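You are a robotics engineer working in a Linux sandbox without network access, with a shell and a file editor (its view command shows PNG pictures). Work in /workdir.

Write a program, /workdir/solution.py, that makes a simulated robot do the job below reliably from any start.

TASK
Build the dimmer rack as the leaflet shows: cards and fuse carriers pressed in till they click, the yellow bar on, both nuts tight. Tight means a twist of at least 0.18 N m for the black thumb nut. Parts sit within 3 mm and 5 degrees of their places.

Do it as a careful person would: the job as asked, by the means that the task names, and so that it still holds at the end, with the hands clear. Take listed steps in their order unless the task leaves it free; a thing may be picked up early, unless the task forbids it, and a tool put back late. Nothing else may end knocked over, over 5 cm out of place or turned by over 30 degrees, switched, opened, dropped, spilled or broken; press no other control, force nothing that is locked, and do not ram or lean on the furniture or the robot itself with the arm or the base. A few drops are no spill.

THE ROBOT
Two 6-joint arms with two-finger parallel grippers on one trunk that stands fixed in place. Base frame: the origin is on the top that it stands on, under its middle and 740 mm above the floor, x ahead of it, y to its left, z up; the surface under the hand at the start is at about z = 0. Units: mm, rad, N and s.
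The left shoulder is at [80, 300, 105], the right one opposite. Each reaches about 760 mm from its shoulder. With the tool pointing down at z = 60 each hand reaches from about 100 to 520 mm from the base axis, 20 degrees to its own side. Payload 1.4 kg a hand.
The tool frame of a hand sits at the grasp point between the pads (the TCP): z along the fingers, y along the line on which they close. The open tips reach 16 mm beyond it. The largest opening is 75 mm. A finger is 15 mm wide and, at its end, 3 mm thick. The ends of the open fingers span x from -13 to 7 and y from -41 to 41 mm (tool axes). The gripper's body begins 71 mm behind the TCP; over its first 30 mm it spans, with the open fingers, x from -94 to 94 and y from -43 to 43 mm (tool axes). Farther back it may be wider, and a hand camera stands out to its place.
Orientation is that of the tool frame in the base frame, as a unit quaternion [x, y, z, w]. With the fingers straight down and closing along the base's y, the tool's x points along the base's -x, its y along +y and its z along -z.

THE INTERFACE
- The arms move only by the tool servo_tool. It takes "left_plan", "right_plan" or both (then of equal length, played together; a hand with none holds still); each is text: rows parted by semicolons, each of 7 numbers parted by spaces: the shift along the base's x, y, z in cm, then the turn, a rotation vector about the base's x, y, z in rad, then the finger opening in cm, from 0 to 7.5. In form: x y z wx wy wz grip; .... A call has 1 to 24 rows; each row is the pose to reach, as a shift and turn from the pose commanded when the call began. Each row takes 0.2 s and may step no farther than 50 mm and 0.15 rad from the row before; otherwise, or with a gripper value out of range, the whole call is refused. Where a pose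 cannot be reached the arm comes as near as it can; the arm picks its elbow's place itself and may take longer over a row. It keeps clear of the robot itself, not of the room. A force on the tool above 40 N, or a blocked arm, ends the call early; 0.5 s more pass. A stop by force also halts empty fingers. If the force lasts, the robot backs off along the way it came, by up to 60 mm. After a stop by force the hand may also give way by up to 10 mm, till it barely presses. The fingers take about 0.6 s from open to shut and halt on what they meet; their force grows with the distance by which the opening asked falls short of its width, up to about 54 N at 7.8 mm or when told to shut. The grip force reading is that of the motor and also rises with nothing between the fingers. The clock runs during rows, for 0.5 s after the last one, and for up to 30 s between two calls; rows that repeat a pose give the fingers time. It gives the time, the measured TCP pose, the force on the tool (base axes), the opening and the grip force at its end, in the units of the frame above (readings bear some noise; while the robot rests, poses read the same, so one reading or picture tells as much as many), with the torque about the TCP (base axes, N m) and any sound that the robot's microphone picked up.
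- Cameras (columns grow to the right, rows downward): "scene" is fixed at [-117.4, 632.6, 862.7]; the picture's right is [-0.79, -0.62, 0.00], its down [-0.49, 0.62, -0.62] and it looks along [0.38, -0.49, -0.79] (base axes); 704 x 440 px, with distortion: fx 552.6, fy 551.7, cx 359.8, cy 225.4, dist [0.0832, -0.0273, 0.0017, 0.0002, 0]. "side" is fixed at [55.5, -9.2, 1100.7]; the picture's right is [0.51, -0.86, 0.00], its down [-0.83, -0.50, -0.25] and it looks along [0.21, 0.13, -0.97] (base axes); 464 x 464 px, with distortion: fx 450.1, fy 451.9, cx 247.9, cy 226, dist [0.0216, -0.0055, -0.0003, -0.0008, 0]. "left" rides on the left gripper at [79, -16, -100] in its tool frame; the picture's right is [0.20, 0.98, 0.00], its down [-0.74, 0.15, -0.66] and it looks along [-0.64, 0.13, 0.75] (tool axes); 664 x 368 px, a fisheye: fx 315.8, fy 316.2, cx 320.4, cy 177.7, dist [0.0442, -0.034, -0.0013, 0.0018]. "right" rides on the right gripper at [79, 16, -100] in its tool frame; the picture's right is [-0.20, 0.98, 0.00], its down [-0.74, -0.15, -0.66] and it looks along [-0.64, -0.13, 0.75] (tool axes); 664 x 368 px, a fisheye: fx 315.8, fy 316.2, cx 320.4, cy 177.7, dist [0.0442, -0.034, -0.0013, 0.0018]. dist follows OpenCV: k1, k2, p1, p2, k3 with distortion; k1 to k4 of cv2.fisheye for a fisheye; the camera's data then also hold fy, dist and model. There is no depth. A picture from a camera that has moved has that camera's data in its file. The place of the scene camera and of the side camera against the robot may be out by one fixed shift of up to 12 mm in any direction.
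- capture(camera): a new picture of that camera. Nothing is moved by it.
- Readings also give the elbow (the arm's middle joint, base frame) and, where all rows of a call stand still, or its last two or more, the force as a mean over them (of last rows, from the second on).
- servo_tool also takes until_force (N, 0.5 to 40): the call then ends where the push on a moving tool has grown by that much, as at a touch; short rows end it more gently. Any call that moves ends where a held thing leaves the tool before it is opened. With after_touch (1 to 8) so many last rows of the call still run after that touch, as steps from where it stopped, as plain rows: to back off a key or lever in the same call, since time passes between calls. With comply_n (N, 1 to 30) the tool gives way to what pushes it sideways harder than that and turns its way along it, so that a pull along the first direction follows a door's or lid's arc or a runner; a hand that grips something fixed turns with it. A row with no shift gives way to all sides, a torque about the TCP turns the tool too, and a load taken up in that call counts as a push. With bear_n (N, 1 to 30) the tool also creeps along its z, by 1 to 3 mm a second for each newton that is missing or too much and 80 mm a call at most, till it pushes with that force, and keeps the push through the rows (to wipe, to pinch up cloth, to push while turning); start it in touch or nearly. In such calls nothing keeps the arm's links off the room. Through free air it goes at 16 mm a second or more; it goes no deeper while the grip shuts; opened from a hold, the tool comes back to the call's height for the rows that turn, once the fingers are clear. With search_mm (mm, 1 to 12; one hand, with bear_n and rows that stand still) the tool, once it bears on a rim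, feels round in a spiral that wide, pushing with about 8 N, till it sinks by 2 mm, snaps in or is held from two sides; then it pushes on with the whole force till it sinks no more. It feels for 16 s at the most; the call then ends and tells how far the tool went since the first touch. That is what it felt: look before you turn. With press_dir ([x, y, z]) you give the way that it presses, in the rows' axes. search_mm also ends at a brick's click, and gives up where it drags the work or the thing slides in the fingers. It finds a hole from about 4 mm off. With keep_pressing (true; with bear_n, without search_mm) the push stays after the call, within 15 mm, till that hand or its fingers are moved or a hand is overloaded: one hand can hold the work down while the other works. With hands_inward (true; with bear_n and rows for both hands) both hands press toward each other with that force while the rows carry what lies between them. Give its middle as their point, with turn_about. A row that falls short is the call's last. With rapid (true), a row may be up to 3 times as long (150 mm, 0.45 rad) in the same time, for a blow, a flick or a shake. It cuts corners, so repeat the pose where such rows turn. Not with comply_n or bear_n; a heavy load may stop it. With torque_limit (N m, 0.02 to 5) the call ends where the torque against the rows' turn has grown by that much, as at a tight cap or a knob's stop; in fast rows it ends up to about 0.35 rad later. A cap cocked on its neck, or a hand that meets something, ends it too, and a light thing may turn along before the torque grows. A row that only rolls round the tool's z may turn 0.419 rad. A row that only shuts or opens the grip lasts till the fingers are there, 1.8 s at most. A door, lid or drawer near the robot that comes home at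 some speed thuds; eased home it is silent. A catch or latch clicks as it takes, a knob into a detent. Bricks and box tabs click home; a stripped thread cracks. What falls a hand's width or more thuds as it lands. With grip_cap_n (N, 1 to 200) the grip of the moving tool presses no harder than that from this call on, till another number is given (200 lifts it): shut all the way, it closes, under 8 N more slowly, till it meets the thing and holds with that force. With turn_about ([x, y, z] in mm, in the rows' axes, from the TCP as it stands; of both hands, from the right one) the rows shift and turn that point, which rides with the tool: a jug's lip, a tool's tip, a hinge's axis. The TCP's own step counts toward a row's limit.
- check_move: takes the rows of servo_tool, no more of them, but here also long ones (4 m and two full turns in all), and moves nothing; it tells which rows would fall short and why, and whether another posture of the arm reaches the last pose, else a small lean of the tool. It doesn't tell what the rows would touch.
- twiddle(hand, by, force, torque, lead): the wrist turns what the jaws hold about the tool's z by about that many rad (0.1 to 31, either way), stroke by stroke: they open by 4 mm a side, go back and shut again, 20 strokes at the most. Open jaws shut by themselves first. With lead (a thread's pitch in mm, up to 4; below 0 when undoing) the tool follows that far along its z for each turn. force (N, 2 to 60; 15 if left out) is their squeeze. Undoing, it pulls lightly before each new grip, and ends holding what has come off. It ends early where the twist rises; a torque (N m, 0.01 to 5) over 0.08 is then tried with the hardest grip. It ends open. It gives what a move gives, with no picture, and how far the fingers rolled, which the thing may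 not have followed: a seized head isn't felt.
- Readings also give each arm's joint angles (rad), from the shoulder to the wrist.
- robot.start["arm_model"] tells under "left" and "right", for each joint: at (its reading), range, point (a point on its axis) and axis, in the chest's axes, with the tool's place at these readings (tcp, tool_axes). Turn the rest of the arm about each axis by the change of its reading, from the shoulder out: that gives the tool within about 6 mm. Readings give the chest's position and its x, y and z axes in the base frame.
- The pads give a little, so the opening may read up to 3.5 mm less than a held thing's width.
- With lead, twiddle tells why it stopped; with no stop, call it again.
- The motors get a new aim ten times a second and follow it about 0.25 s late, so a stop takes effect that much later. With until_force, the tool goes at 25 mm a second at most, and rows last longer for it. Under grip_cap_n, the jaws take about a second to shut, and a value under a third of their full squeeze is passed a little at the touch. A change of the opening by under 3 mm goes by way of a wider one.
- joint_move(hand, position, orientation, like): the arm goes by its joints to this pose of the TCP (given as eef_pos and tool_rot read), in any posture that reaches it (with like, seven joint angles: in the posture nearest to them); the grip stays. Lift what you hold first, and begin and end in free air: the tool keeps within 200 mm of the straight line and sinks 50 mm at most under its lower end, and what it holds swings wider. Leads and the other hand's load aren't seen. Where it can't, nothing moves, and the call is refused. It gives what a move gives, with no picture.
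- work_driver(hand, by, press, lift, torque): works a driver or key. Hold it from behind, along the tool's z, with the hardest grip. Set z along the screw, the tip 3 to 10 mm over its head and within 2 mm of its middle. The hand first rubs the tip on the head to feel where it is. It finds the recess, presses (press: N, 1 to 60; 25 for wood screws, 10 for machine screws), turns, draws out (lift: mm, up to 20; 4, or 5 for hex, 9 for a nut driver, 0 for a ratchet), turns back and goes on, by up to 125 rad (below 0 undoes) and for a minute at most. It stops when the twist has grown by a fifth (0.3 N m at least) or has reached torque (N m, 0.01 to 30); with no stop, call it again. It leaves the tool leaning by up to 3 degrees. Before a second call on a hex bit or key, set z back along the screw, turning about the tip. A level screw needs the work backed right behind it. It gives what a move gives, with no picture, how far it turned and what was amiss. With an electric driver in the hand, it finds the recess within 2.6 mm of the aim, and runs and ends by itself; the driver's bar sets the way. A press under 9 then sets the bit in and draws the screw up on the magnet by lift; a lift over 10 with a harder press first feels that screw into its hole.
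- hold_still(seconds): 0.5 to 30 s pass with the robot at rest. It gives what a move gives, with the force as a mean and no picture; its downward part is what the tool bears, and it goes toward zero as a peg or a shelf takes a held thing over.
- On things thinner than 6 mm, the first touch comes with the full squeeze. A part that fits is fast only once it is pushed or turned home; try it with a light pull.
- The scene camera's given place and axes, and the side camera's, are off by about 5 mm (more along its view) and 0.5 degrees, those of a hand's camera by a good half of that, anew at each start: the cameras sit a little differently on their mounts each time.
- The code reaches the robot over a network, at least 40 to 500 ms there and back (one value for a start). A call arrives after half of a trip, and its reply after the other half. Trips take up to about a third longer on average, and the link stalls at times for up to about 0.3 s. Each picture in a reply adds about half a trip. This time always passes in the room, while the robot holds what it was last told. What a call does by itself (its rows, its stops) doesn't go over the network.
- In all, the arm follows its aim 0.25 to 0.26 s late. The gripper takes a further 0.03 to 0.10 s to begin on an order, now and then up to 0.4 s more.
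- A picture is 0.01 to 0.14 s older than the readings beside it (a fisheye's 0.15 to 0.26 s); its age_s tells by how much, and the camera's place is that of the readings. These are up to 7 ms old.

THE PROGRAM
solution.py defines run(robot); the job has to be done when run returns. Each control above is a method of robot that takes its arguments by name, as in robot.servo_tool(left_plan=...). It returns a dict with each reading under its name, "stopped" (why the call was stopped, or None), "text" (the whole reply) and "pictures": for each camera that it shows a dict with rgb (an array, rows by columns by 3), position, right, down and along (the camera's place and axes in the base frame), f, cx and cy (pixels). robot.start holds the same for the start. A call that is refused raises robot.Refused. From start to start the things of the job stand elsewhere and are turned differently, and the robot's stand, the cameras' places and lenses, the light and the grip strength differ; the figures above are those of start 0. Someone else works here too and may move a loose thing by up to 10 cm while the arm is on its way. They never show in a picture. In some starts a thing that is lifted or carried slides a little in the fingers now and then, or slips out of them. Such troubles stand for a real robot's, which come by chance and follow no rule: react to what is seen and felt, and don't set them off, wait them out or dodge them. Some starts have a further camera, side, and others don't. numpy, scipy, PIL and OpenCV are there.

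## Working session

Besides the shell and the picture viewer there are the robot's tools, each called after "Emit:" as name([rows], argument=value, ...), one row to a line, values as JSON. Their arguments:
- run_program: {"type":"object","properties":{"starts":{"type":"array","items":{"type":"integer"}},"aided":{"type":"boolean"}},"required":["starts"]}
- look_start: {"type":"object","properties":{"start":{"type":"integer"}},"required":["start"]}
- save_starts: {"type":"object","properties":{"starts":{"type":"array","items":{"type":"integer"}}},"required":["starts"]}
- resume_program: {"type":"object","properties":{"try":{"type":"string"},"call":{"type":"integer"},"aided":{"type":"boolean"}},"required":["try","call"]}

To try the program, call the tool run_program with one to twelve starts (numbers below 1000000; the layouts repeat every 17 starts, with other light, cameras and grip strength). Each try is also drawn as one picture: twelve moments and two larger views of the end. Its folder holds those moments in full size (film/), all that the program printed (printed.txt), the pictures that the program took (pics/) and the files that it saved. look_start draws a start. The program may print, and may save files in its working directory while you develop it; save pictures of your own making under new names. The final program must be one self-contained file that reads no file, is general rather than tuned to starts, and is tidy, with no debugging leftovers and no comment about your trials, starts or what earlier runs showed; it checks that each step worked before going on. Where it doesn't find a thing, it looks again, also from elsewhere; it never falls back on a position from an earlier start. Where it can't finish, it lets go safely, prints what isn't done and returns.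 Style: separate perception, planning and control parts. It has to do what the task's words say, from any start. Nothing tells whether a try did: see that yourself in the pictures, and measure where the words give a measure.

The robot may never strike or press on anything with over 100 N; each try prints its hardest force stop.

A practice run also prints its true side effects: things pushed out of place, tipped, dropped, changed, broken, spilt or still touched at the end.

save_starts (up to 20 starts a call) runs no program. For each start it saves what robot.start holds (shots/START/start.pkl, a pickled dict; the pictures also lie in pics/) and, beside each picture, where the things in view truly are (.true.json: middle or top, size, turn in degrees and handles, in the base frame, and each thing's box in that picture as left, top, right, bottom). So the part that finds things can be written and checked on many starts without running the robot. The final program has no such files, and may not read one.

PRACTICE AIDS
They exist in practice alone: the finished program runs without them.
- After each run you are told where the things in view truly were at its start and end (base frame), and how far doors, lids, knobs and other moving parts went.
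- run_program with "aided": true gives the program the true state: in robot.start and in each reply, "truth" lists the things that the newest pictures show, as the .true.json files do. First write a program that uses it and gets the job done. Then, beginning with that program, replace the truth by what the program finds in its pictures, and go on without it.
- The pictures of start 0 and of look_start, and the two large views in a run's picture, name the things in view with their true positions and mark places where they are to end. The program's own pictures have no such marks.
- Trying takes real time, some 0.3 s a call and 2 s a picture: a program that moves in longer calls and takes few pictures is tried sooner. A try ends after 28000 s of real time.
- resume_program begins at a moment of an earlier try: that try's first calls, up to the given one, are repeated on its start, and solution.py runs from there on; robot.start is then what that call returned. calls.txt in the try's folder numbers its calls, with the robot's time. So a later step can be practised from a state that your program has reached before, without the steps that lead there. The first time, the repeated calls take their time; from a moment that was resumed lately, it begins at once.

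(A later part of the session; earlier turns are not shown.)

```bash
cd /workdir; cat src/g_control.py src/h_job.py
```

```text
# =====================================================================================
# Control: rows for the arms, in true poses
# =====================================================================================

ROW_MM, ROW_RAD, ROWS_A_CALL = 44.0, 0.13, 24


class Trouble(Exception):
    """A step has not worked; the job looks again and tries anew."""


class Lost(Trouble):
    """A part isn't where it was."""

    def __init__(self, part):
        super().__init__("the %s isn't where it was" % part.kind)
        self.part = part


class Arm:
    """One arm: its last readings, what it was told last, and what it holds."""

    def __init__(self, robot, hand, model, arms):
        self.robot, self.hand, self.model, self.arms = robot, hand, model, arms
        self.opening, self.offsets = FULL_OPENING, [np.zeros(3)]
        self.load = self.hold = self.held_by = None
        self.take(robot.start)
        self.aim = self.read

    def take(self, reply):
        R = Rotation.from_quat(reply[self.hand + "_tool_rot"]).as_matrix()
        self.raw = pose(R, reply[self.hand + "_eef_pos"])
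        self.gap, self.force = reply[self.hand + "_finger_gap"], np.array(reply[self.hand + "_force"])

    @property
    def read(self):
        return moved(self.raw, -np.mean(self.offsets[-4:], axis=0))

    @property
    def q(self):
        return inverse(self.hand, self.read)[0]

    @property
    def tool(self):
        return self.model.tool(self.q)

    @property
    def aimed_q(self):
        return inverse(self.hand, self.aim)[0]

    @property
    def aimed_tool(self):
        return self.model.tool(self.aimed_q)

    def call(self, control, **arguments):
        reply = getattr(self.robot, control)(**arguments)
        for arm in self.arms.values():
            arm.take(reply)
        return reply

    def picture(self):
        """Takes a picture; the camera's place in it is a finer reading of the hand than the usual one."""
        picture = self.robot.capture(camera=self.hand)["pictures"][self.hand]
        axes = Rotation.from_matrix(np.array([picture[key] for key in ("right", "down", "along")]).T).as_matrix()
        read = pose(axes, picture["position"]) @ inv(MOUNT[self.hand])
        offset = self.raw[:3, 3] - read[:3, 3]
        if np.linalg.norm(offset) < 4:
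            self.offsets.append(offset)
        self.raw = moved(read, np.mean(self.offsets[-4:], axis=0))
        return picture

    def send(self, poses, **options):
        """Plays rows given as read poses. Gives the last reply."""
        for first in range(0, len(poses), ROWS_A_CALL):
            rows = poses[first:first + ROWS_A_CALL]
            numbers = np.c_[(rows[:, :3, 3] - self.aim[:3, 3]) / 10, rotvec(rows[:, :3, :3] @ self.aim[:3, :3].T),
                            np.full(len(rows), self.opening / 10)]
            plan = ";".join(" ".join("%.4f" % value for value in row) for row in numbers)
            reply = self.call("servo_tool", **{self.hand + "_plan": plan}, **options)
            distance, angle = gap_between(self.read, rows[-1])
            if reply["stopped"] or "bear_n" in options or distance > 25 or angle > 0.15:
                self.aim = self.read
                break
            self.aim = rows[-1]
        return reply

    def follow(self, path, pace=1.0, rest=1, **options):
        """Goes through joint readings, easing in and out; pace is a share of the highest speed."""
        path = np.concatenate([joint_line(a, b, 0.01) for a, b in zip(np.r_[[self.aimed_q], path], path)])
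        poses = forward(self.hand, path)
        distance, angle = gap_between(poses[:-1], poses[1:])
        way = np.r_[0, np.cumsum(np.maximum(distance / ROW_MM, angle / ROW_RAD) / pace + 1e-9)]
        count = int(way[-1]) + 2
        steps = np.minimum(np.minimum(np.arange(count), np.arange(count)[::-1]) + 1, 2.0)
        marks = np.r_[np.cumsum(steps) / steps.sum(), np.ones(rest)] * way[-1]
        return self.send(forward(self.hand, np.stack([np.interp(marks, way, q) for q in path.T], 1)), **options)

    def line(self, T, speed=100.0, **options):
        """Takes the tool straight to a true pose, at so many mm a second."""
        q, margin = self.model.joints(blend(self.aimed_tool, T, np.linspace(0, 1, 9)[1:]))
        if margin.min() < -0.02:
            raise Trouble("the %s hand can't reach that far" % self.hand)
        return self.follow(q, 0.2 * speed / ROW_MM, **options)

    def settle(self, T, tolerance=0.6, tries=3):
        """Makes up for the joints' friction till the tool rests at a true pose."""
        for _ in range(tries):
            distance, angle = gap_between(self.tool, T)
            log('         settle', self.tool[:3, 3] - T[:3, 3], np.degrees(self.q - self.model.joints(T)[0]))  # DEV
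            if distance < tolerance and angle < 0.012 * tolerance:
                break
            self.aim = self.read
            self.line(T, 40.0)

    def grip(self, opening, **options):
        self.opening = float(np.clip(opening, 0, FULL_OPENING))
        return self.send(np.array([self.aim] * 2), **options)


# =====================================================================================
# The job, part 1: getting about and looking
# =====================================================================================


def slab(top):
    return [(Body([box((-330, 420), (-700, 700), (-10, top), ANY, traced=False)]), ORIGIN)]


def bench_points(x, y, step):
    points = np.array([(a, b, 15.0) for a in np.arange(*x, step) for b in np.arange(*y, step)])
    return points[FIXTURE.distance(points + 25 * EZ) > 5]


class Looker:
    """Moves the arms through free air and keeps the scene up to date."""

    def __init__(self, robot):
        self.scene = Scene(robot)
        self.arms, self.rng = self.scene.arms, self.scene.rng

    def balls(self, arm):
        balls = gripper_balls(arm.hand, round(max(arm.gap, arm.opening)))
        return np.r_[balls, load_balls(arm.load.kind, arm.hold)] if arm.load else balls

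    def travel(self, arm, goal, opening=None):
        """Takes an arm to joint readings; the other one makes way if it has to and can."""
        other, arm.opening = self.arms[other_hand(arm.hand)], arm.opening if opening is None else opening
        obstacles = self.scene.obstacles(arm.hand)
        if not other.load and arm_clearance(arm.model, joint_line(arm.aimed_q, goal), self.balls(arm),
                                            other.model.things(other.q, other.gap), 50.0)[-1] < 45:
            self.park(other)
            obstacles = self.scene.obstacles(arm.hand)
        path = plan_path(arm.model, arm.aimed_q, goal, self.balls(arm), obstacles, self.rng)
        if path is None:
            raise Trouble("there is no free way for the %s arm" % arm.hand)
        if arm.follow(path, 0.7 if arm.load else 1.0, rest=2)["stopped"]:
            raise Trouble("the %s arm was stopped on its way" % arm.hand)

    def travel_to(self, arm, tool, opening=None):
        self.travel(arm, arm.model.joints(tool)[0], opening)

    def park(self, arm):
        if np.abs(arm.aimed_q - REST).max() > 0.1:
            path = plan_path(arm.model, arm.aimed_q, REST, self.balls(arm), self.scene.obstacles(arm.hand), self.rng)
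            if path is None or arm.follow(path)["stopped"]:
                raise Trouble("the %s arm can't draw back" % arm.hand)

    def view_options(self, arm, sight, keep_clear=()):
        scene = self.scene
        obstacles = scene.obstacles(arm.hand)
        return plan_views(arm.model, arm.q, sight, scene.lens[arm.hand], scene.free_cells(arm.hand, FULL_OPENING),
                          gripper_balls(arm.hand, FULL_OPENING), obstacles + list(keep_clear),
                          [t for t in obstacles if not any(t is u for u in scene.unseen)], self.rng)

    def note(self, sight, view):
        sight.note(view.camera, view.lens, self.scene.free_cells(view.hand, view.stances[view.hand][1]),
                   self.scene.things() + view.robot_parts[3:])

    def gather(self, sight, count, arms, take=None):
        """Takes so many views of a sight, each from where it adds most."""
        views = []
        for _ in range(count):
            options = sorted(((gain, arm.hand, q) for arm in arms for gain, q in self.view_options(arm, sight)[:3]),
                             key=lambda option: -option[0])
            for _, hand, q in options[:3]:
                try:
                    self.travel(self.arms[hand], q, FULL_OPENING)
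                except Trouble:
                    continue
                views.append((take or self.scene.look)(hand))
                self.note(sight, views[-1])
                break
        return views

    def survey(self):
        """Finds the fixture from high up, then the parts from nearer by."""
        scene, views = self.scene, []
        for arm in self.arms.values():
            arm.follow([REST])
        scene.unseen = slab(175) + [(Body([box((170, 900), (-700, 700), (0, 300), ANY, traced=False),
                                          box((-900, 900), (-900, -470), (0, 900), ANY, traced=False)]), ORIGIN)]
        for _ in range(3):
            for arm, side in zip(self.arms.values(), (1, -1)):
                sight = Sight(bench_points((-170, 171), (-250, 451), 40.0) * (1, side, 1), 380.0)
                views += self.gather(sight, 3, [arm], scene.snap)
                self.park(arm)
            if scene.calibrate(views):
                break
        else:
            raise Trouble("the kitting board isn't to be seen")
        scene.unseen = slab(125) + [(LEAFLET, shift(265, y)) for y in (-110, 90)]
        sight = Sight(bench_points((-300, 201), (-540, 521), 30.0), 300.0)
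        for view in views:
            self.note(sight, view)
        for arm in self.arms.values():
            views += self.gather(sight, 6, [arm])
            self.park(arm)
            sight_fingers([view for view in views if view.hand == arm.hand], arm.model)
            arm.model.refit()
        scene.find_missing(views)
        scene.unseen = []

    def search(self, kind, near=None):
        """Looks for missing parts till one of a kind is found: near a place first, then all over the bench."""
        scene, arms = self.scene, [arm for arm in self.arms.values() if not arm.load]
        scene.unseen, wanted = slab(125), scene.missing()[kind]
        boxes = [(BENCH_LOW, BENCH_HIGH, 8)] * 2
        if near is not None:
            boxes.insert(0, (near - (150, 150, 400), near + (150, 150, 400), 4))
        try:
            for low, high, count in boxes:
                low, high = np.maximum(low, BENCH_LOW), np.minimum(high, BENCH_HIGH)
                sight = Sight(bench_points((low[0], high[0]), (low[1], high[1]), 30.0), 280.0)
                scene.find_missing(self.gather(sight, count, arms), low, high)
                if scene.missing()[kind] < wanted:
                    return
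        finally:
            scene.unseen = []
        raise Trouble("a %s is nowhere to be seen" % kind)

    def watch(self, arm, points, normals, distance, keep_clear=()):
        """Puts the free hand's camera where it sees best what the working hand's camera doesn't."""
        helper, sight = self.arms[other_hand(arm.hand)], Sight(points, distance, normals)
        sight.note(arm.tool @ arm.model.mount, self.scene.lens[arm.hand], self.scene.free_cells(arm.hand, arm.gap), [])
        return self.gather(sight, 1, [helper]) if not keep_clear else self.gather(sight, 1, [helper])


# =====================================================================================
# The job, part 2: handling the parts
# =====================================================================================


class Place:
    """Where a part belongs, how far above that it is just clear of the rack, and how far the hand draws back."""

    def __init__(self, name, kind, T, clear, back=35.0):
        self.name, self.kind, self.T, self.clear, self.back = name, kind, T, clear, back
        self.rise = clear + (6.0 if kind == "nut" else 14.0)


PLACES = ([Place("card %d" % (k + 1), kind, shift(SLOT_X, SLOT_Y[k], SEAT_Z), GUIDE_TOP - SEAT_Z - 8) for k, kind in
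           ((2, "control card"), (0, "power card"), (1, "triac card"), (3, "triac card"), (4, "triac card"))]
          + [Place("fuse carrier %d" % (k + 1), "fuse carrier", shift(x, y, SOCKET_TOP - 22), 22.0)
             for k, (x, y) in enumerate(SOCKETS)]
          + [Place("bar", "bar", shift(STUDS[0][0], 0, RACK_TOP), STUD_TOP - RACK_TOP)]
          + [Place("nut %d" % (k + 1), "nut", shift(x, y, STUD_TOP - 2), 2.0, 12.0) for k, (x, y) in enumerate(STUDS)])


def squared(hold, grip):
    """A part's pose in the hand once the pads have centred and aligned it."""
    line, middle = hold[:3, :3] @ grip[:3, 1], apply(hold, apply(grip, (0, 0, 9.0)))
    return shift(*middle * (1, 0, 1)) @ pose(rot(np.cross(line, EY))) @ shift(*-middle) @ hold


def hold_information(hold, slide, twist):
    """How firmly a held part's pose is known, if it may have slid and twisted so much between the pads."""
    to_tool = shift(z=-9.0) @ hold
    lever = np.array([six(to_tool @ small(1e-3 * row) @ inv(to_tool)) for row in np.eye(6)]).T / 1e-3
    return lever.T @ np.diag(np.array([slide, 0.7, slide, 0.02, twist, 0.02]) ** -2.0) @ lever


class Job(Looker):
    def route_for(self, part, place):
        scene, arm, grips = self.scene, self.scene.holder(part), GRIPS[part.kind]
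        obstacles = scene.things([part])
        if arm:
            grips = grips.plus(inv(arm.hold), *arm.held_by)
            starts = {hand: np.r_[np.full(len(grips.T) - 1, np.inf), 0 if hand == arm.hand else np.inf] for hand in HANDS}
        else:
            picks = {hand: Choices(scene.models[hand], grips, part.T[None], grips.cost, obstacles) for hand in HANDS}
            starts = {hand: picks[hand].by_grip for hand in HANDS}
        route = plan_route(scene.models, grips, starts, place, obstacles, self.rng)
        if route:
            route.part, route.pick = part, None if arm else picks[route.hand].tool_for(route.grip)
        return route

    def take(self, arm, part, tool, grips, grip):
        """Closes the fingers on a part that lies about or that the other hand holds."""
        scene, width = self.scene, grips.width[grip]
        G, planned = inv(scene.pose_of(part)) @ tool, scene.middle_of(part)
        self.travel_to(arm, tool @ backed(BACK_OFF), width + FINGER_PLAY)
        if not scene.locate(part, [scene.look(arm.hand)], 1.0, 0.02):
            raise Lost(part)
        if np.linalg.norm(scene.middle_of(part) - planned) > 6:
            raise Trouble("the %s has moved" % part.kind)
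        T = scene.pose_of(part)
        arm.line(T @ G @ backed(REACH + 6), 80.0)
        arm.settle(T @ G @ backed(REACH + 6), 1.0)
        if arm.line(T @ G, 25.0, until_force=12)["stopped"]:
            arm.line(arm.tool @ backed(BACK_OFF), 60.0)
            raise Trouble("the fingers met something on their way to the %s" % part.kind)
        arm.settle(T @ G, 0.8)
        hold = squared(inv(arm.tool) @ T, G)
        arm.grip(0.0)
        log('      gripped', part.kind, 'width', width, 'gap', arm.gap, 'off', six(inv(T @ G) @ arm.tool) * [1, 1, 1, 57, 57, 57])  # DEV
        if width > 5 and not -4.5 < arm.gap - width < 2.5 or width < 5 and arm.gap > 5:
            arm.grip(max(width, arm.gap) + FINGER_PLAY)
            arm.line(arm.tool @ backed(BACK_OFF), 60.0)
            raise Trouble("the fingers didn't get the %s" % part.kind)
        giver = scene.holder(part)
        if giver:
            self.let_go(giver, FINGER_PLAY, BACK_OFF)
        arm.load, arm.hold, arm.held_by = part, hold, (width, grips.fits[grip])
        if not giver:
            arm.line(moved(arm.aimed_tool, LIFT * EZ), 50.0)
        self.check_hold(arm)

    def check_hold(self, arm, views=None, slide=1.5, twist=0.05):
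        part = arm.load
        part.information = hold_information(arm.hold, slide, twist)
        if not self.scene.locate(part, views or [self.scene.look(arm.hand)], 0.2, 0.003):
            raise Lost(part)

    def let_go(self, arm, play, back):
        part = arm.load
        part.T, arm.load = self.scene.pose_of(part), None
        arm.grip(arm.held_by[0] + play)
        arm.line(arm.aimed_tool @ backed(back), 60.0)

    def pass_over(self, route):
        giver, taker = self.arms[route.hand], self.arms[other_hand(route.hand)]
        self.travel_to(giver, route.tool)
        self.check_hold(giver)
        G = route.grips.T[route.grip] @ inv(route.tool) @ route.take_tool
        self.take(taker, route.part, self.scene.pose_of(route.part) @ G, route.grips, route.take)

    def lay(self, route):
        arm, part = self.arms[route.hand], route.part
        T = route.tool @ arm.hold
        self.travel_to(arm, moved(route.tool, LIFT * EZ))
        self.check_hold(arm)
        arm.line(moved(T, 6 * EZ) @ inv(arm.hold), 60.0)
        arm.settle(moved(T, 6 * EZ) @ inv(arm.hold), 1.0)
        arm.line(moved(T, -0.5 * EZ) @ inv(arm.hold), 15.0, until_force=8)
        self.let_go(arm, FINGER_PLAY, BACK_OFF)
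        if not self.scene.locate(part, [self.scene.look(arm.hand)], 2.0, 0.05):
            raise Lost(part)

    def line_up(self, arm, place, T):
        """Brings a held part just over its place, watched by both cameras."""
        scene, part = self.scene, arm.load
        self.travel_to(arm, moved(T, place.rise * EZ) @ inv(arm.hold))
        skin = SKINS[part.kind][0]
        low = np.flatnonzero((skin.points[:, 2] < 40) & (abs(skin.normals[:, 2]) < 0.5))[::3]
        P = scene.pose_of(part)
        sweep = [(body, moved(B, -drop * EZ)) for body, B in arm.model.things(arm.q, arm.gap)
                 for drop in (place.rise / 2, place.rise)]
        scene.unseen = sweep
        helper = self.arms[other_hand(arm.hand)]
        views = self.watch(arm, apply(P, skin.points[low]), skin.normals[low] @ P[:3, :3].T, 200.0)
        scene.unseen = []
        hands = [arm.hand] + [view.hand for view in views]
        self.check_hold(arm, views + [scene.look(arm.hand)], 3.0, 0.1)
        for height in (place.clear + (place.rise - place.clear) / 2, place.clear + 2.5):
            arm.line(moved(T, height * EZ) @ inv(arm.hold), 25.0)
            arm.settle(moved(T, height * EZ) @ inv(arm.hold), 0.4, 4)
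            self.check_hold(arm, [scene.look(hand) for hand in hands])
            log('      lined up', six(inv(moved(T, height * EZ)) @ scene.pose_of(part)) * [1, 1, 1, 57, 57, 57])  # DEV
        arm.settle(moved(T, height * EZ) @ inv(arm.hold), 0.4, 4)
        return hands

    def fit(self, route, place):
        scene, arm, part = self.scene, self.arms[route.hand], route.part
        T = route.tool @ arm.hold
        hands = self.line_up(arm, place, T)
        if part.kind == "nut":
            return self.screw(arm, place, T, hands)
        for height, force in ((place.clear - 12, 10), (10, 15), (-4, 15 if part.kind == 'bar' else 35)):
            if part.kind not in CARDS and height == 10:
                continue
            reply = arm.line(moved(T, height * EZ) @ inv(arm.hold), 20.0, until_force=force)
            log('      down', height, six(inv(T) @ scene.pose_of(part)) * [1, 1, 1, 57, 57, 57], reply['text'].split('chest axes')[1][50:])  # DEV
            if reply["stopped"]:
                break
        scene.locate(part, [scene.look(hand) for hand in hands], 2.0, 0.03)
        log('      ended at', six(inv(T) @ scene.pose_of(part)) * [1, 1, 1, 57, 57, 57])  # DEV
        self.let_go(arm, RELEASE_PLAY, place.back)
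        scene.locate(part, [scene.look(hand) for hand in hands], 2.0, 0.03)
        log('      released', six(inv(T) @ scene.pose_of(part)) * [1, 1, 1, 57, 57, 57])  # DEV
        part.place = place

    def screw(self, arm, place, T, hands):
        scene, part = self.scene, arm.load
        arm.line(moved(T, -3 * EZ) @ inv(arm.hold), 10.0, until_force=6)
        log('      down', six(inv(T) @ scene.pose_of(part)) * [1, 1, 1, 57, 57, 57], arm.q)  # DEV
        for _ in range(4):
            reply = arm.call("twiddle", hand=arm.hand, by=25.0, force=15, torque=0.3, lead=0.8)
            log('      twiddled', six(inv(T) @ scene.pose_of(part)) * [1, 1, 1, 57, 57, 57], arm.q, reply['text'].split('chest axes')[1][50:])  # DEV
            scene.look(hands[-1])
            if reply["stopped"]:
                break
        arm.aim, arm.opening = arm.read, arm.gap
        self.let_go(arm, RELEASE_PLAY, place.back)
        part.place = place

    def install(self, place):
        """Takes one step after the other till a part of the right kind is in its place."""
        scene = self.scene
        for _ in range(8):
            held = [arm.load for arm in self.arms.values() if arm.load]
            parts = held or [part for part in scene.parts if part.kind == place.kind and not part.place]
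            if not parts:
                self.search(place.kind)
                continue
            routes = [route for route in (self.route_for(part, place if part.kind == place.kind else None)
                                          for part in parts) if route]
            if not routes:
                raise Trouble("there is no way to get a %s to its place" % place.kind)
            route = min(routes, key=lambda route: route.cost)
            log('  route', route.part.kind, scene.middle_of(route.part), 'held' if held else 'pick', route.hand, route.action, 'cost %.1f' % route.cost, describe(route.grips, route.grip), route.action == 'pass' and describe(route.grips, route.take), route.tool[:3, 3])  # DEV
            if not held:
                self.take(self.arms[route.hand], route.part, route.pick, route.grips, route.grip)
            elif route.action == "pass":
                self.pass_over(route)
            elif route.action == "lay":
                self.lay(route)
            else:
                return self.fit(route, place)
        raise Trouble("the %s doesn't get to its place" % place.kind)

    def build(self):
        self.survey()
        for place in PLACES:
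            log('PLACE', place.name)  # DEV
            for _ in range(3):
                try:
                    self.install(place)
                    break
                except Lost as lost:
                    log('LOST', lost.part.kind)  # DEV
                    near, arm = self.scene.middle_of(lost.part), self.scene.holder(lost.part)
                    if arm:
                        arm.load = None
                    self.scene.parts.remove(lost.part)
                    try:
                        self.search(lost.part.kind, near)
                    except Trouble as trouble:
                        log('TROUBLE', trouble)  # DEV
                except Trouble as trouble:
                    log('TROUBLE', trouble)  # DEV
        for arm in self.arms.values():
            self.park(arm)


def run(robot):
    Job(robot).build()
```

```bash
cd /workdir; cat src/c_view.py src/d_calib.py
```

```text
# =====================================================================================
# Perception, part 1: pictures of the hand cameras, their colours and their edges
# =====================================================================================

# Colours as blobs in (log red / green, log blue / green, log green), the board being white:
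# colour, weight, middle, spread of each, and the three correlations.
COLOUR_BLOBS = np.array([
    (BOARD, 0.05, 0.06, -0.20, -0.04, 0.029, 0.086, 0.14, -0.70, -0.18, 0.16),
    (BOARD, 0.95, 0.00, 0.00, -0.03, 0.020, 0.021, 0.17, -0.01, 0.02, 0.08),
    (BOARD, 0.03, -0.04, -0.02, -0.80, 0.050, 0.045, 0.35, 0.00, 0.00, 0.00),
    (MAT, 0.96, -0.29, 0.24, -0.35, 0.027, 0.022, 0.15, -0.16, 0.03, 0.02),
    (MAT, 0.04, -0.30, 0.21, -1.00, 0.050, 0.045, 0.35, 0.00, 0.00, 0.00),
    (GREY, 0.09, -0.12, 0.06, -1.64, 0.071, 0.063, 0.27, 0.56, 0.23, 0.08),
    (GREY, 0.91, -0.03, 0.07, -0.82, 0.029, 0.036, 0.32, -0.21, 0.22, 0.15),
    (BLACK, 0.26, -0.15, 0.14, -1.74, 0.100, 0.101, 0.32, -0.29, -0.10, 0.08),
    (BLACK, 0.74, 0.00, 0.03, -1.28, 0.033, 0.036, 0.29, 0.00, 0.05, 0.30),
    (BLUE, 0.08, -0.56, 0.43, -1.38, 0.138, 0.069, 0.25, 0.10, -0.11, 0.13),
    (BLUE, 0.92, -0.42, 0.47, -0.77, 0.094, 0.054, 0.27, -0.78, 0.44, -0.29),
    (RED, 0.16, 0.87, -0.13, -1.56, 0.110, 0.094, 0.29, -0.01, -0.46, 0.04),
    (RED, 0.84, 0.83, -0.06, -1.00, 0.136, 0.044, 0.31, -0.61, -0.73, 0.56),
    (GREEN, 0.09, -0.51, -0.39, -1.16, 0.117, 0.070, 0.34, -0.06, 0.41, -0.14),
    (GREEN, 0.91, -0.55, -0.42, -0.57, 0.087, 0.062, 0.20, 0.85, 0.39, 0.40),
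    (PCB, 0.06, -0.90, -0.28, -0.74, 0.189, 0.148, 0.17, 0.82, 0.42, 0.36),
    (PCB, 0.76, -0.60, -0.33, -0.60, 0.150, 0.058, 0.17, 0.78, 0.29, 0.22),
    (PCB, 0.18, -0.25, -0.14, -0.41, 0.136, 0.093, 0.36, 0.92, 0.81, 0.80),
    (YELLOW, 0.13, 0.17, -0.87, -0.53, 0.025, 0.158, 0.20, -0.44, -0.03, 0.22),
    (YELLOW, 0.87, 0.16, -0.76, 0.04, 0.021, 0.126, 0.12, -0.37, -0.11, 0.25),
    (GOLD, 0.85, 0.19, -0.54, -0.29, 0.037, 0.068, 0.31, -0.57, -0.07, 0.01),
    (GOLD, 0.15, 0.05, -0.33, 0.46, 0.050, 0.114, 0.11, -0.63, -0.45, 0.31),
    (ORANGE, 1.00, 0.49, -0.60, -0.50, 0.055, 0.142, 0.29, -0.75, 0.02, 0.00),
    (PINK, 1.00, 0.39, 0.08, -0.55, 0.037, 0.024, 0.35, 0.12, -0.40, 0.24),
    (METAL, 0.36, -0.07, 0.08, -0.69, 0.067, 0.056, 0.25, -0.83, 0.68, -0.65),
    (METAL, 0.64, 0.02, 0.00, -0.16, 0.025, 0.031, 0.33, -0.23, 0.07, 0.47),
    (HOLE, 1.00, 0.05, -0.20, -1.80, 0.100, 0.350, 0.55, -0.70, 0.30, -0.30),
])
COLOUR_SHARES = np.array([0.25, 0.25, 0.15, 0.1, 0.03, 0.02, 0.02, 0.08, 0.02, 0.01, 0.01, 0.01, 0.02, 0.01], np.float32)


def colour_features(rgb, white):
    logs = np.log(np.asarray(rgb, np.float32) / np.float32(white) + np.float32(0.05))
    return np.stack([logs[..., 0] - logs[..., 1], logs[..., 2] - logs[..., 1], logs[..., 1]], axis=-1)


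def colour_likelihood(rgb, white):
    """How well pixels fit each colour; the last entry stands for an unknown colour."""
    features = colour_features(rgb, white).reshape(-1, 3)
    fits = np.zeros((ANY + 1, len(features)), np.float32)
    for colour, weight, *rest in COLOUR_BLOBS:
        a, b, c = rest[6:]
        root = np.linalg.cholesky(np.array([[1, a, b], [a, 1, c], [b, c, 1]]) * np.outer(rest[3:6], rest[3:6]))
        off = np.float32(np.linalg.inv(root)) @ (features - np.float32(rest[:3])).T
        tail = 1 / (1 + (off * off).sum(axis=0) / 5)
        fits[int(colour)] += np.float32(weight / root.diagonal().prod()) * (tail * tail) ** 2
    fits[ANY] = COLOUR_SHARES @ fits[:ANY] + 0.3
    return fits.T.reshape(np.shape(rgb)[:-1] + (ANY + 1,))


class Lens:
    """A fisheye lens."""

    def __init__(self, picture):
        self.focal = np.array([picture["f"], picture["fy"]], np.float32)
        self.centre = np.array([picture["cx"], picture["cy"]], np.float32)
        self.k = [np.float32(k) for k in picture["dist"]]
        self.size = np.array(picture["rgb"].shape[1::-1])
        cells = np.stack(np.meshgrid(*(np.arange(n // 2) for n in self.size)), axis=-1) * 2 + 0.5
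        self.cell_rays, self.cell_used = self.rays(cells).astype(np.float32), self.sees(cells)

    def stretch(self, angle):
        s, k = angle * angle, self.k
        return 1 + s * (k[0] + s * (k[1] + s * (k[2] + s * k[3])))

    def project(self, points):
        out = np.sqrt(points[..., 0] ** 2 + points[..., 1] ** 2) + 1e-6
        angle = np.minimum(np.arctan2(out, points[..., 2]), 1.5)
        return self.centre + self.focal * points[..., :2] * (angle * self.stretch(angle) / out)[..., None]

    def rays(self, pixels):
        flat = (pixels - self.centre) / self.focal
        out = angle = np.linalg.norm(flat, axis=-1, keepdims=True) + 1e-9
        for _ in range(5):
            angle = out / self.stretch(angle)
        return np.concatenate([flat / out * np.sin(angle), np.cos(angle)], axis=-1)

    def sees(self, pixels, border=3):
        return ((pixels > border) & (pixels < self.size - 1 - border)).all(axis=-1) & (
            np.linalg.norm((pixels - self.centre) / self.focal, axis=-1) < 1.0)


def cast(things, origin, rays):
    """Depth, colour and face number where rays first meet any of the things (pairs of body and pose)."""
    depth, colour, face = np.full(len(rays), np.inf), np.full(len(rays), ANY), np.full(len(rays), -1)
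    for number, (body, T) in enumerate(things):
        reach, met = body.cast(apply(inv(T), origin), rays @ T[:3, :3])
        nearer = reach < depth
        depth[nearer], colour[nearer] = reach[nearer], body.colours[met[nearer]]
        face[nearer] = 10000 * number + met[nearer]
    return depth, colour, face


class View:
    """One picture of a hand camera, with all that is known about how it was taken."""

    def __init__(self, rgb, lens, hand, stances):
        self.rgb, self.lens, self.hand, self.stances = rgb, lens, hand, stances
        self.white, self.camera, self.robot_parts, self.sighting = None, ORIGIN, [], None

    def sample(self, pixels):
        return cv2.remap(self.rgb.astype(np.float32), pixels.astype(np.float32), None, cv2.INTER_LINEAR,
                         borderMode=cv2.BORDER_REPLICATE)

    def outline(self, body, T, others):
        """The body's edge points that should show: index, pixel, normal, colours on both sides."""
        to_camera = inv(self.camera) @ T
        points = apply(to_camera, body.edge)
        facing = np.einsum("ijk,ik->ij", body.sides, unit(inv(to_camera)[:3, 3] - body.edge)) > 0
        pixels = self.lens.project(points)
        along = self.lens.project(points + body.tangent @ to_camera[:3, :3].T) - pixels
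        clear = np.linalg.norm(along, axis=1) * np.linalg.norm(points, axis=1) > 0.3 * self.lens.focal[0]
        index = np.flatnonzero(clear & self.lens.sees(pixels) & facing.any(axis=1)
                               & ~(body.smooth & facing.all(axis=1)))
        pixels, normals = pixels[index], unit(along[index]) @ [[0, 1], [-1, 0]]
        probes = pixels + np.multiply.outer([0, -0.9, 0.9], normals)
        depth, colour, face = (a.reshape(3, -1) for a in cast(
            [(body, T)] + list(others) + self.robot_parts, self.camera[:3, 3],
            self.lens.rays(probes.reshape(-1, 2)) @ self.camera[:3, :3].T))
        span = np.linalg.norm(points[index], axis=1)
        shown = (depth[0] > span - 0.6) & (depth[1:].min(axis=0) > span - 12) & (face[1] != face[2])
        return index[shown], pixels[shown], normals[shown], colour[1:, shown].T

    def find_edges(self, body, T, others, reach):
        """Seeks the body's edges within so many pixels. Gives for each edge point its place on the body,
        the plane through the camera on which it was seen, and how good the match is (0 to 1)."""
        index, pixels, normals, colours = self.outline(body, T, others)
        if not len(index):
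            return np.zeros((0, 3)), np.zeros((0, 3)), np.zeros(0)
        step = 0.5 if reach < 6 else 1.0
        pad, half = int(3 / step), int(round(0.5 / step + 0.01))
        offsets = np.arange(-int(reach / step) - pad, int(reach / step) + pad + 1) * step
        line = pixels[:, None] + offsets[:, None] * normals[:, None]
        beside = (normals @ [[0, 1], [-1, 0]])[:, None]
        rgb = (self.sample(line) + self.sample(line + beside) + self.sample(line - beside)) / 3
        level = ndimage.uniform_filter1d(rgb.mean(axis=2), 2 * pad + 1, axis=1) + 0.25 * np.mean(self.white)
        jump = np.linalg.norm(np.roll(rgb, -half, axis=1) - np.roll(rgb, half, axis=1), axis=2) / (2 * half * step)
        fits = colour_likelihood(rgb, self.white)
        odds = np.take_along_axis(fits, colours[:, None, :], axis=2)
        known = colours != ANY
        rival = np.where((colours[:, 0] != colours[:, 1])[:, None, None], odds[..., ::-1], 0) + fits[..., ANY:]
        belief = ndimage.uniform_filter1d(odds / (odds + 0.5 * rival), pad - 1, axis=1)
        before, after = np.roll(belief, pad // 2, axis=1), np.roll(belief, -(pad // 2), axis=1)
        change = np.clip(((before - after) * [1, -1] * known[:, None]).sum(axis=2)
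                         / np.maximum(known.sum(axis=1), 1)[:, None], 0, 1)
        match = np.where((colours[:, 0] == colours[:, 1])[:, None],
                         0.5 * before[..., 0] * after[..., 0], 0.12 + change) * known.any(axis=1)[:, None]
        peak = (jump >= np.roll(jump, 1, axis=1)) & (jump > np.roll(jump, -1, axis=1))
        score = (np.minimum(match * 1.3, 1) * np.tanh(jump / level / 0.12) * peak)[:, pad:-pad]
        best = (score * np.exp(-0.7 * (offsets[pad:-pad] / reach) ** 2)).argmax(axis=1)
        rows = np.arange(len(index))
        low, middle, high = (jump[rows, best + pad + k] for k in (-1, 0, 1))
        fine = np.clip(0.5 * (high - low) / np.maximum(2 * middle - low - high, 1e-6), -0.5, 0.5)
        found = pixels + (offsets[best + pad] + fine * step)[:, None] * normals
        planes = unit(np.cross(self.lens.rays(found), self.lens.rays(found + beside[:, 0])))
        return body.edge[index], planes, score[rows, best]


def edge_rows(to_camera, points, planes, focal):
    """Misfit of edge points in pixels, and how it changes with a shift and a turn in the body's axes."""
    seen = apply(to_camera, points)
    scale = focal / np.linalg.norm(seen, axis=1)
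    pull = planes @ to_camera[:3, :3] * scale[:, None]
    return (planes * seen).sum(axis=1) * scale, np.c_[pull, np.cross(points, pull)]


def about(point):
    """Turns a small shift and turn at the origin into the same motion, told at the given point."""
    lever = np.eye(6)
    lever[:3, 3:] = np.cross(np.eye(3), point).T
    return lever


def spring_at(point, mm, rad):
    return about(point).T @ np.diag(np.repeat([mm ** -2.0, rad ** -2.0], 3)) @ about(point)


def fit_pose(body, T, views, others, reaches, spring, rest=None):
    """Moves a body till its edges lie on those in the views, held by a spring to its pose of rest.
    Gives the pose, the share of its edges that were found there, and the information matrix."""
    rest = T if rest is None else rest
    for reach in reaches:
        found = [view.find_edges(body, T, others, reach) for view in views]
        quality = np.concatenate([f[2] for f in found])
        for _ in range(4):
            rows = [edge_rows(inv(v.camera) @ T, f[0], f[1], v.lens.focal[0]) for v, f in zip(views, found)]
            misfit, slopes = (np.concatenate(part) for part in zip(*rows))
            weights = quality ** 2 / (1 + (misfit / max(reach / 4, 0.6)) ** 2) / max(reach / 3, 1)
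            information = slopes.T @ (slopes * weights[:, None])
            pull = slopes.T @ (weights * misfit) + spring @ six(inv(rest) @ T)
            T = T @ small(-np.linalg.solve(information + spring, pull))
    share = (np.minimum(quality / 0.3, 1) * (abs(misfit) < 1.2)).sum() / (len(misfit) + 5)
    return T, share, information


def evolve(score, states, vary, spread, rounds, rng):
    """Improves the best of some guesses side by side. A round: how many to keep, tries for each, step size."""
    values = score(states)
    for keep, tries, size in rounds:
        best = np.argsort(-values)[:keep]
        states, values, rows = states[best], values[best], np.arange(len(best))
        steps = rng.normal(0, size, (len(best), tries, len(spread))) * spread
        young = vary(np.repeat(states, tries, axis=0), steps.reshape(-1, len(spread)))
        marks = score(young).reshape(-1, tries)
        order = np.argsort(-marks, axis=1)[:, :max(tries // 5, 2)]
        mean = vary(states, steps[rows[:, None], order].mean(axis=1))
        pool = np.stack([states, young[rows * tries + order[:, 0]], mean])
        marks = np.stack([values, marks[rows, order[:, 0]], score(mean)])
        states, values = pool[marks.argmax(axis=0), rows], marks.max(axis=0)
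    order = np.argsort(-values)
    return states[order], values[order]


class Evidence:
    """How much better each colour explains the cells (2 x 2 pixels) of a view than the known things do."""

    def __init__(self, view, fixed):
        self.view, self.shape = view, view.lens.cell_used.shape
        fits = colour_likelihood(cv2.resize(view.rgb, self.shape[::-1], interpolation=cv2.INTER_AREA), view.white)
        self.fits = np.log(fits + np.float32(0.15) * fits[..., ANY:]).astype(np.float16)
        self.backdrop = self.render(list(fixed) + view.robot_parts,
                                    np.where(view.lens.cell_used, np.inf, 0), np.full(self.shape, ANY))
        self.explain([])

    def render(self, things, depth, colour):
        rays = self.view.lens.cell_rays.reshape(-1, 3) @ np.float32(self.view.camera[:3, :3].T)
        reach, met, _ = (a.reshape(self.shape) for a in cast(things, self.view.camera[:3, 3], rays))
        return np.float32(np.minimum(reach, depth)), np.int8(np.where(reach < depth, met, colour))

    def explain(self, things):
        """Takes these loose things as known, too."""
        self.depth, self.colour = self.render(things, *self.backdrop)
        self.explained = np.max([np.take_along_axis(self.fits, np.roll(self.colour, by, (0, 1))[..., None], axis=2)
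                                 for by in ((0, 0), (0, 1), (0, -1), (1, 0), (-1, 0))], axis=0).astype(np.float32)

    def gain(self, cell, colour):
        return np.clip(self.fits.ravel()[cell * (ANY + 1) + colour] - self.explained.ravel()[cell], -2.5, 2.5)

    def cells(self, x, y, z):
        """The cell in which points (in the camera's axes) show, and their distance."""
        lens, out = self.view.lens, np.sqrt(x * x + y * y) + np.float32(1e-6)
        angle = np.minimum(np.arctan2(out, z), np.float32(1.5))
        scale = angle * lens.stretch(angle) / out
        column, row = (np.clip((lens.centre[k] + 0.5) / 2 + lens.focal[k] / 2 * scale * value, 0,
                               self.shape[1 - k] - 1).astype(np.int32) for k, value in enumerate((x, y)))
        return row * self.shape[1] + column, np.sqrt(out * out + z * z)

    def weigh(self, skin, to_camera):
        """For each of some poses of a body's skin: the gain summed over its cells, and the number of those."""
        seen = np.float32(to_camera[:, :3, :3]) @ skin.points.T + np.float32(to_camera[:, :3, 3:])
        cell, span = self.cells(seen[:, 0], seen[:, 1], seen[:, 2])
        eyes = np.float32(inv(to_camera)[:, :3, 3])
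        facing = (eyes @ skin.normals.T - (skin.points * skin.normals).sum(axis=1)) / span
        size = (np.maximum(facing, 0) * skin.areas[((eyes - skin.middle) @ skin.sides.T).argmax(axis=1)]
                * (span < self.depth.ravel()[cell] + 4) * (self.view.lens.focal[0] / 2 / np.maximum(span, 170)) ** 2)
        return (size * self.gain(cell, skin.colours)).sum(axis=1), size.sum(axis=1)


# =====================================================================================
# Perception, part 2: where the hands and their cameras truly are, learnt from the fixture
# =====================================================================================

WRIST_LIMIT = 1.35


class ArmModel:
    """Turns joint readings into true poses in the world. Its unknowns are the pose of the arm's foot,
    an offset and a sag of each joint, and the seat of the camera."""

    SPREAD = np.r_[[20] * 3, [0.02] * 3, [0.012] * 3, [0.04] * 3,
                   1e-6, 0.001, 0.002, 0.008, 0.01, 0.004, 2.5, 2.5, 5, [0.005] * 3]

    def __init__(self, hand, stand):
        self.hand, self.stand, self.sightings, self.finger_sighting = hand, stand, [], None
        self.adopt(np.zeros(len(self.SPREAD)))

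    def adopt(self, x):
        self.x, self.base, self.mount = x, self.foot(x), MOUNT[self.hand] @ small(x[18:])

    def foot(self, x):
        return self.stand @ shift(*ARM_BASE[self.hand]) @ small(x[..., :6]) @ shift(*-ARM_BASE[self.hand])

    def bend(self, q, x=None):
        """True joint angles less the read ones."""
        x = self.x if x is None else x
        return x[..., 6:12] + x[..., 12:18] * gravity_torques(self.hand, q)

    def tool(self, q):
        """The tool's true pose at these joint readings."""
        return self.base @ forward(self.hand, q + self.bend(q))

    def camera(self, q, x):
        return self.foot(x) @ forward(self.hand, q + self.bend(q, x)) @ MOUNT[self.hand] @ small(x[..., 18:])

    def joints(self, T):
        """The joint readings at which the tool truly has these poses, and how far they are from a limit."""
        true, margin = inverse(self.hand, inv(self.base) @ T)
        q = true - self.bend(true - self.x[6:12])
        read_margin = np.minimum(q - JOINT_LOW, JOINT_HIGH - q).min(axis=-1)
        return q, np.minimum(np.minimum(margin, read_margin), WRIST_LIMIT - abs(q[..., 4]))

    def things(self, q, gap):
        """The arm as bodies with poses."""
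        starts, ends, axis, tool = link_ends(self.hand, q + self.bend(q))
        links = self.base @ pose(frame(ends - starts, axis + 0.01), starts)
        return gripper_things(self.base @ tool, gap) + [(CAMERA_ARM, self.base @ tool)] + list(zip(LINKS, links))

    def refit(self):
        """Fits the unknowns to all sightings, trusting those less that don't go with the rest."""
        q, seen, weight = (np.array(column) for column in zip(*self.sightings))
        x, probes = self.x, np.r_[np.zeros((1, len(self.x))), np.diag(1e-3 * self.SPREAD)]
        for round_ in range(5):
            trials = (x + probes)[:, None]
            misfit, weights = six(seen @ inv(self.camera(q, trials))), weight
            if self.finger_sighting:
                mount, finger_weight = self.finger_sighting
                misfit = np.concatenate([misfit, six(mount @ inv(MOUNT[self.hand] @ small(trials[..., 18:])))], 1)
                weights = np.r_[weight, finger_weight[None]]
            slopes = np.moveaxis(misfit[1:] - misfit[0], 0, -1) / 1e-3
            strain = np.einsum("ni,nij,nj->n", misfit[0], weights, misfit[0])
            weights = weights / (1 + strain / max(12.0, 2 * np.median(strain)))[:, None, None]
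            pull = np.einsum("nik,nij->kj", slopes, weights @ misfit[0][..., None])[:, 0] + x / self.SPREAD
            stiffness = np.einsum("nik,nil->kl", slopes, weights @ slopes) + np.eye(len(x))
            x = x - self.SPREAD * np.linalg.solve(stiffness, pull)
        self.adopt(x)


def loosened(information, spring):
    """The information that is left when a measured pose hangs on a spring."""
    return information - information @ np.linalg.solve(information + spring, information)


def slack_at(camera):
    return spring_at(camera[:3, 3], 0.45, 0.0018)


def place_view(view, models):
    """Sets the view's camera from the arm's model and its own sighting, and the robot's parts in it."""
    q, gap = view.stances[view.hand]
    model = models[view.hand]
    view.camera = model.tool(q) @ model.mount
    if view.sighting:
        seen, information = view.sighting
        misfit = six(seen @ inv(view.camera))
        view.camera = small(np.linalg.solve(information + slack_at(view.camera), information @ misfit)) @ view.camera
    other = other_hand(view.hand)
    view.robot_parts = (gripper_things(view.camera @ inv(model.mount), gap) + model.things(q, gap)[4:6]
                        + models[other].things(*view.stances[other]) + [(STAND, model.base)])


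def sight_fixture(view, others, reaches):
    """Measures the camera's pose against the fixture's edges. Gives the share of them that was found."""
    spring = spring_at(view.camera[:3, 3], 2.0 * reaches[0], 0.006 * reaches[0])
    T, share, information = fit_pose(FIXTURE, ORIGIN, [view], [(ROOM, ORIGIN)] + others, reaches, spring)
    view.sighting = (inv(T) @ view.camera, information) if share > 0.25 else None
    return share


def sighting_row(view):
    seen, information = view.sighting
    return view.stances[view.hand][0], seen, loosened(information, slack_at(seen))


def sight_fingers(views, model):
    """Measures the camera's seat against the open fingers, in a picture from which the background is washed out."""
    washed = View(np.uint8(np.sort([v.rgb for v in views], axis=0)[len(views) // 2:].mean(axis=0)),
                  views[0].lens, model.hand, None)
    washed.white, washed.camera = views[0].white, model.mount
    spring = spring_at(model.mount[:3, 3], 5.0, 0.004)
    T, share, information = fit_pose(OPEN_FINGERS, ORIGIN, [washed], [], (12, 8, 5, 3, 2), spring)
    if share > 0.25:
        model.finger_sighting = (inv(T) @ washed.camera, loosened(information, spring_at(np.zeros(3), 0.3, 0.01)))
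    return share


def board_white(views):
    """The colour that the lit board has for one camera."""
    samples = []
    for view in views:
        rays = view.lens.cell_rays[::4, ::4].reshape(-1, 3) @ view.camera[:3, :3].T
        colour = cast([(FIXTURE, ORIGIN)] + view.robot_parts, view.camera[:3, 3], rays)[1]
        samples.append(view.rgb[::8, ::8].reshape(-1, 3)[colour == BOARD] + 1.0)
    samples = np.concatenate(samples)
    plain = samples[(abs(np.log(samples[:, 2] / samples[:, 0])) < 0.3)
                    & (abs(np.log(samples[:, 1] ** 2 / samples[:, 0] / samples[:, 2])) < 0.3)]
    low, high = np.percentile(plain[:, 1], (55, 90))
    return np.median(plain[(plain[:, 1] >= low) & (plain[:, 1] <= high)], axis=0)


def search_fixture(views, models, rng):
    """Finds the fixture by its colours, and with it the wrists' largest errors."""
    on_mat = Body(FIXTURE.solids + [box((-240, 200), (-480, 480), (-1, 0), MAT, traced=False)], edge_step=500.0)
    skin = Skin(on_mat, 30.0, lambda points, normals, areas: (areas > 300) & (normals[:, 2] > -0.5))
    clues = [Evidence(view, []) for view in views]
    for clue in clues:
        clue.fits = ndimage.uniform_filter(np.clip(clue.fits - clue.explained, -2.5, 2.5), (3, 3, 1))
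        clue.explained[:] = 0

    def unknowns(states, hand):
        x = np.zeros((len(states), len(ArmModel.SPREAD)))
        x[:, [0, 1, 2, 9, 10, 11]] = states[:, 3:9] if hand == "left" else states[:, 9:15]
        return x

    def placement(states):
        return pose(axis_turn(2, states[:, 2]), np.c_[states[:, :2], np.zeros(len(states))])

    def score(states):
        return sum(clue.weigh(skin, inv(models[v.hand].camera(v.stances[v.hand][0], unknowns(states, v.hand)))
                              @ placement(states))[0] for v, clue in zip(views, clues))

    guesses = np.array([(x, y, turn) + (0.0,) * 12 for x in range(-120, 121, 30) for y in range(-300, 301, 30)
                        for turn in (-0.2, 0.0, 0.2)])
    spread = np.r_[12, 12, 0.03, [5, 5, 5, 0.02, 0.02, 0.02] * 2]
    rounds = [(4, 40, 1.0)] * 3 + [(1, 80, size) for size in (1.0, 0.7, 0.7, 0.5, 0.5, 0.3, 0.3, 0.2, 0.2)]
    best = evolve(score, guesses, np.add, spread, rounds, rng)[0][:1]
    for hand, model in models.items():
        model.stand = inv(placement(best)[0]) @ model.stand
        model.adopt(unknowns(best, hand)[0])
```

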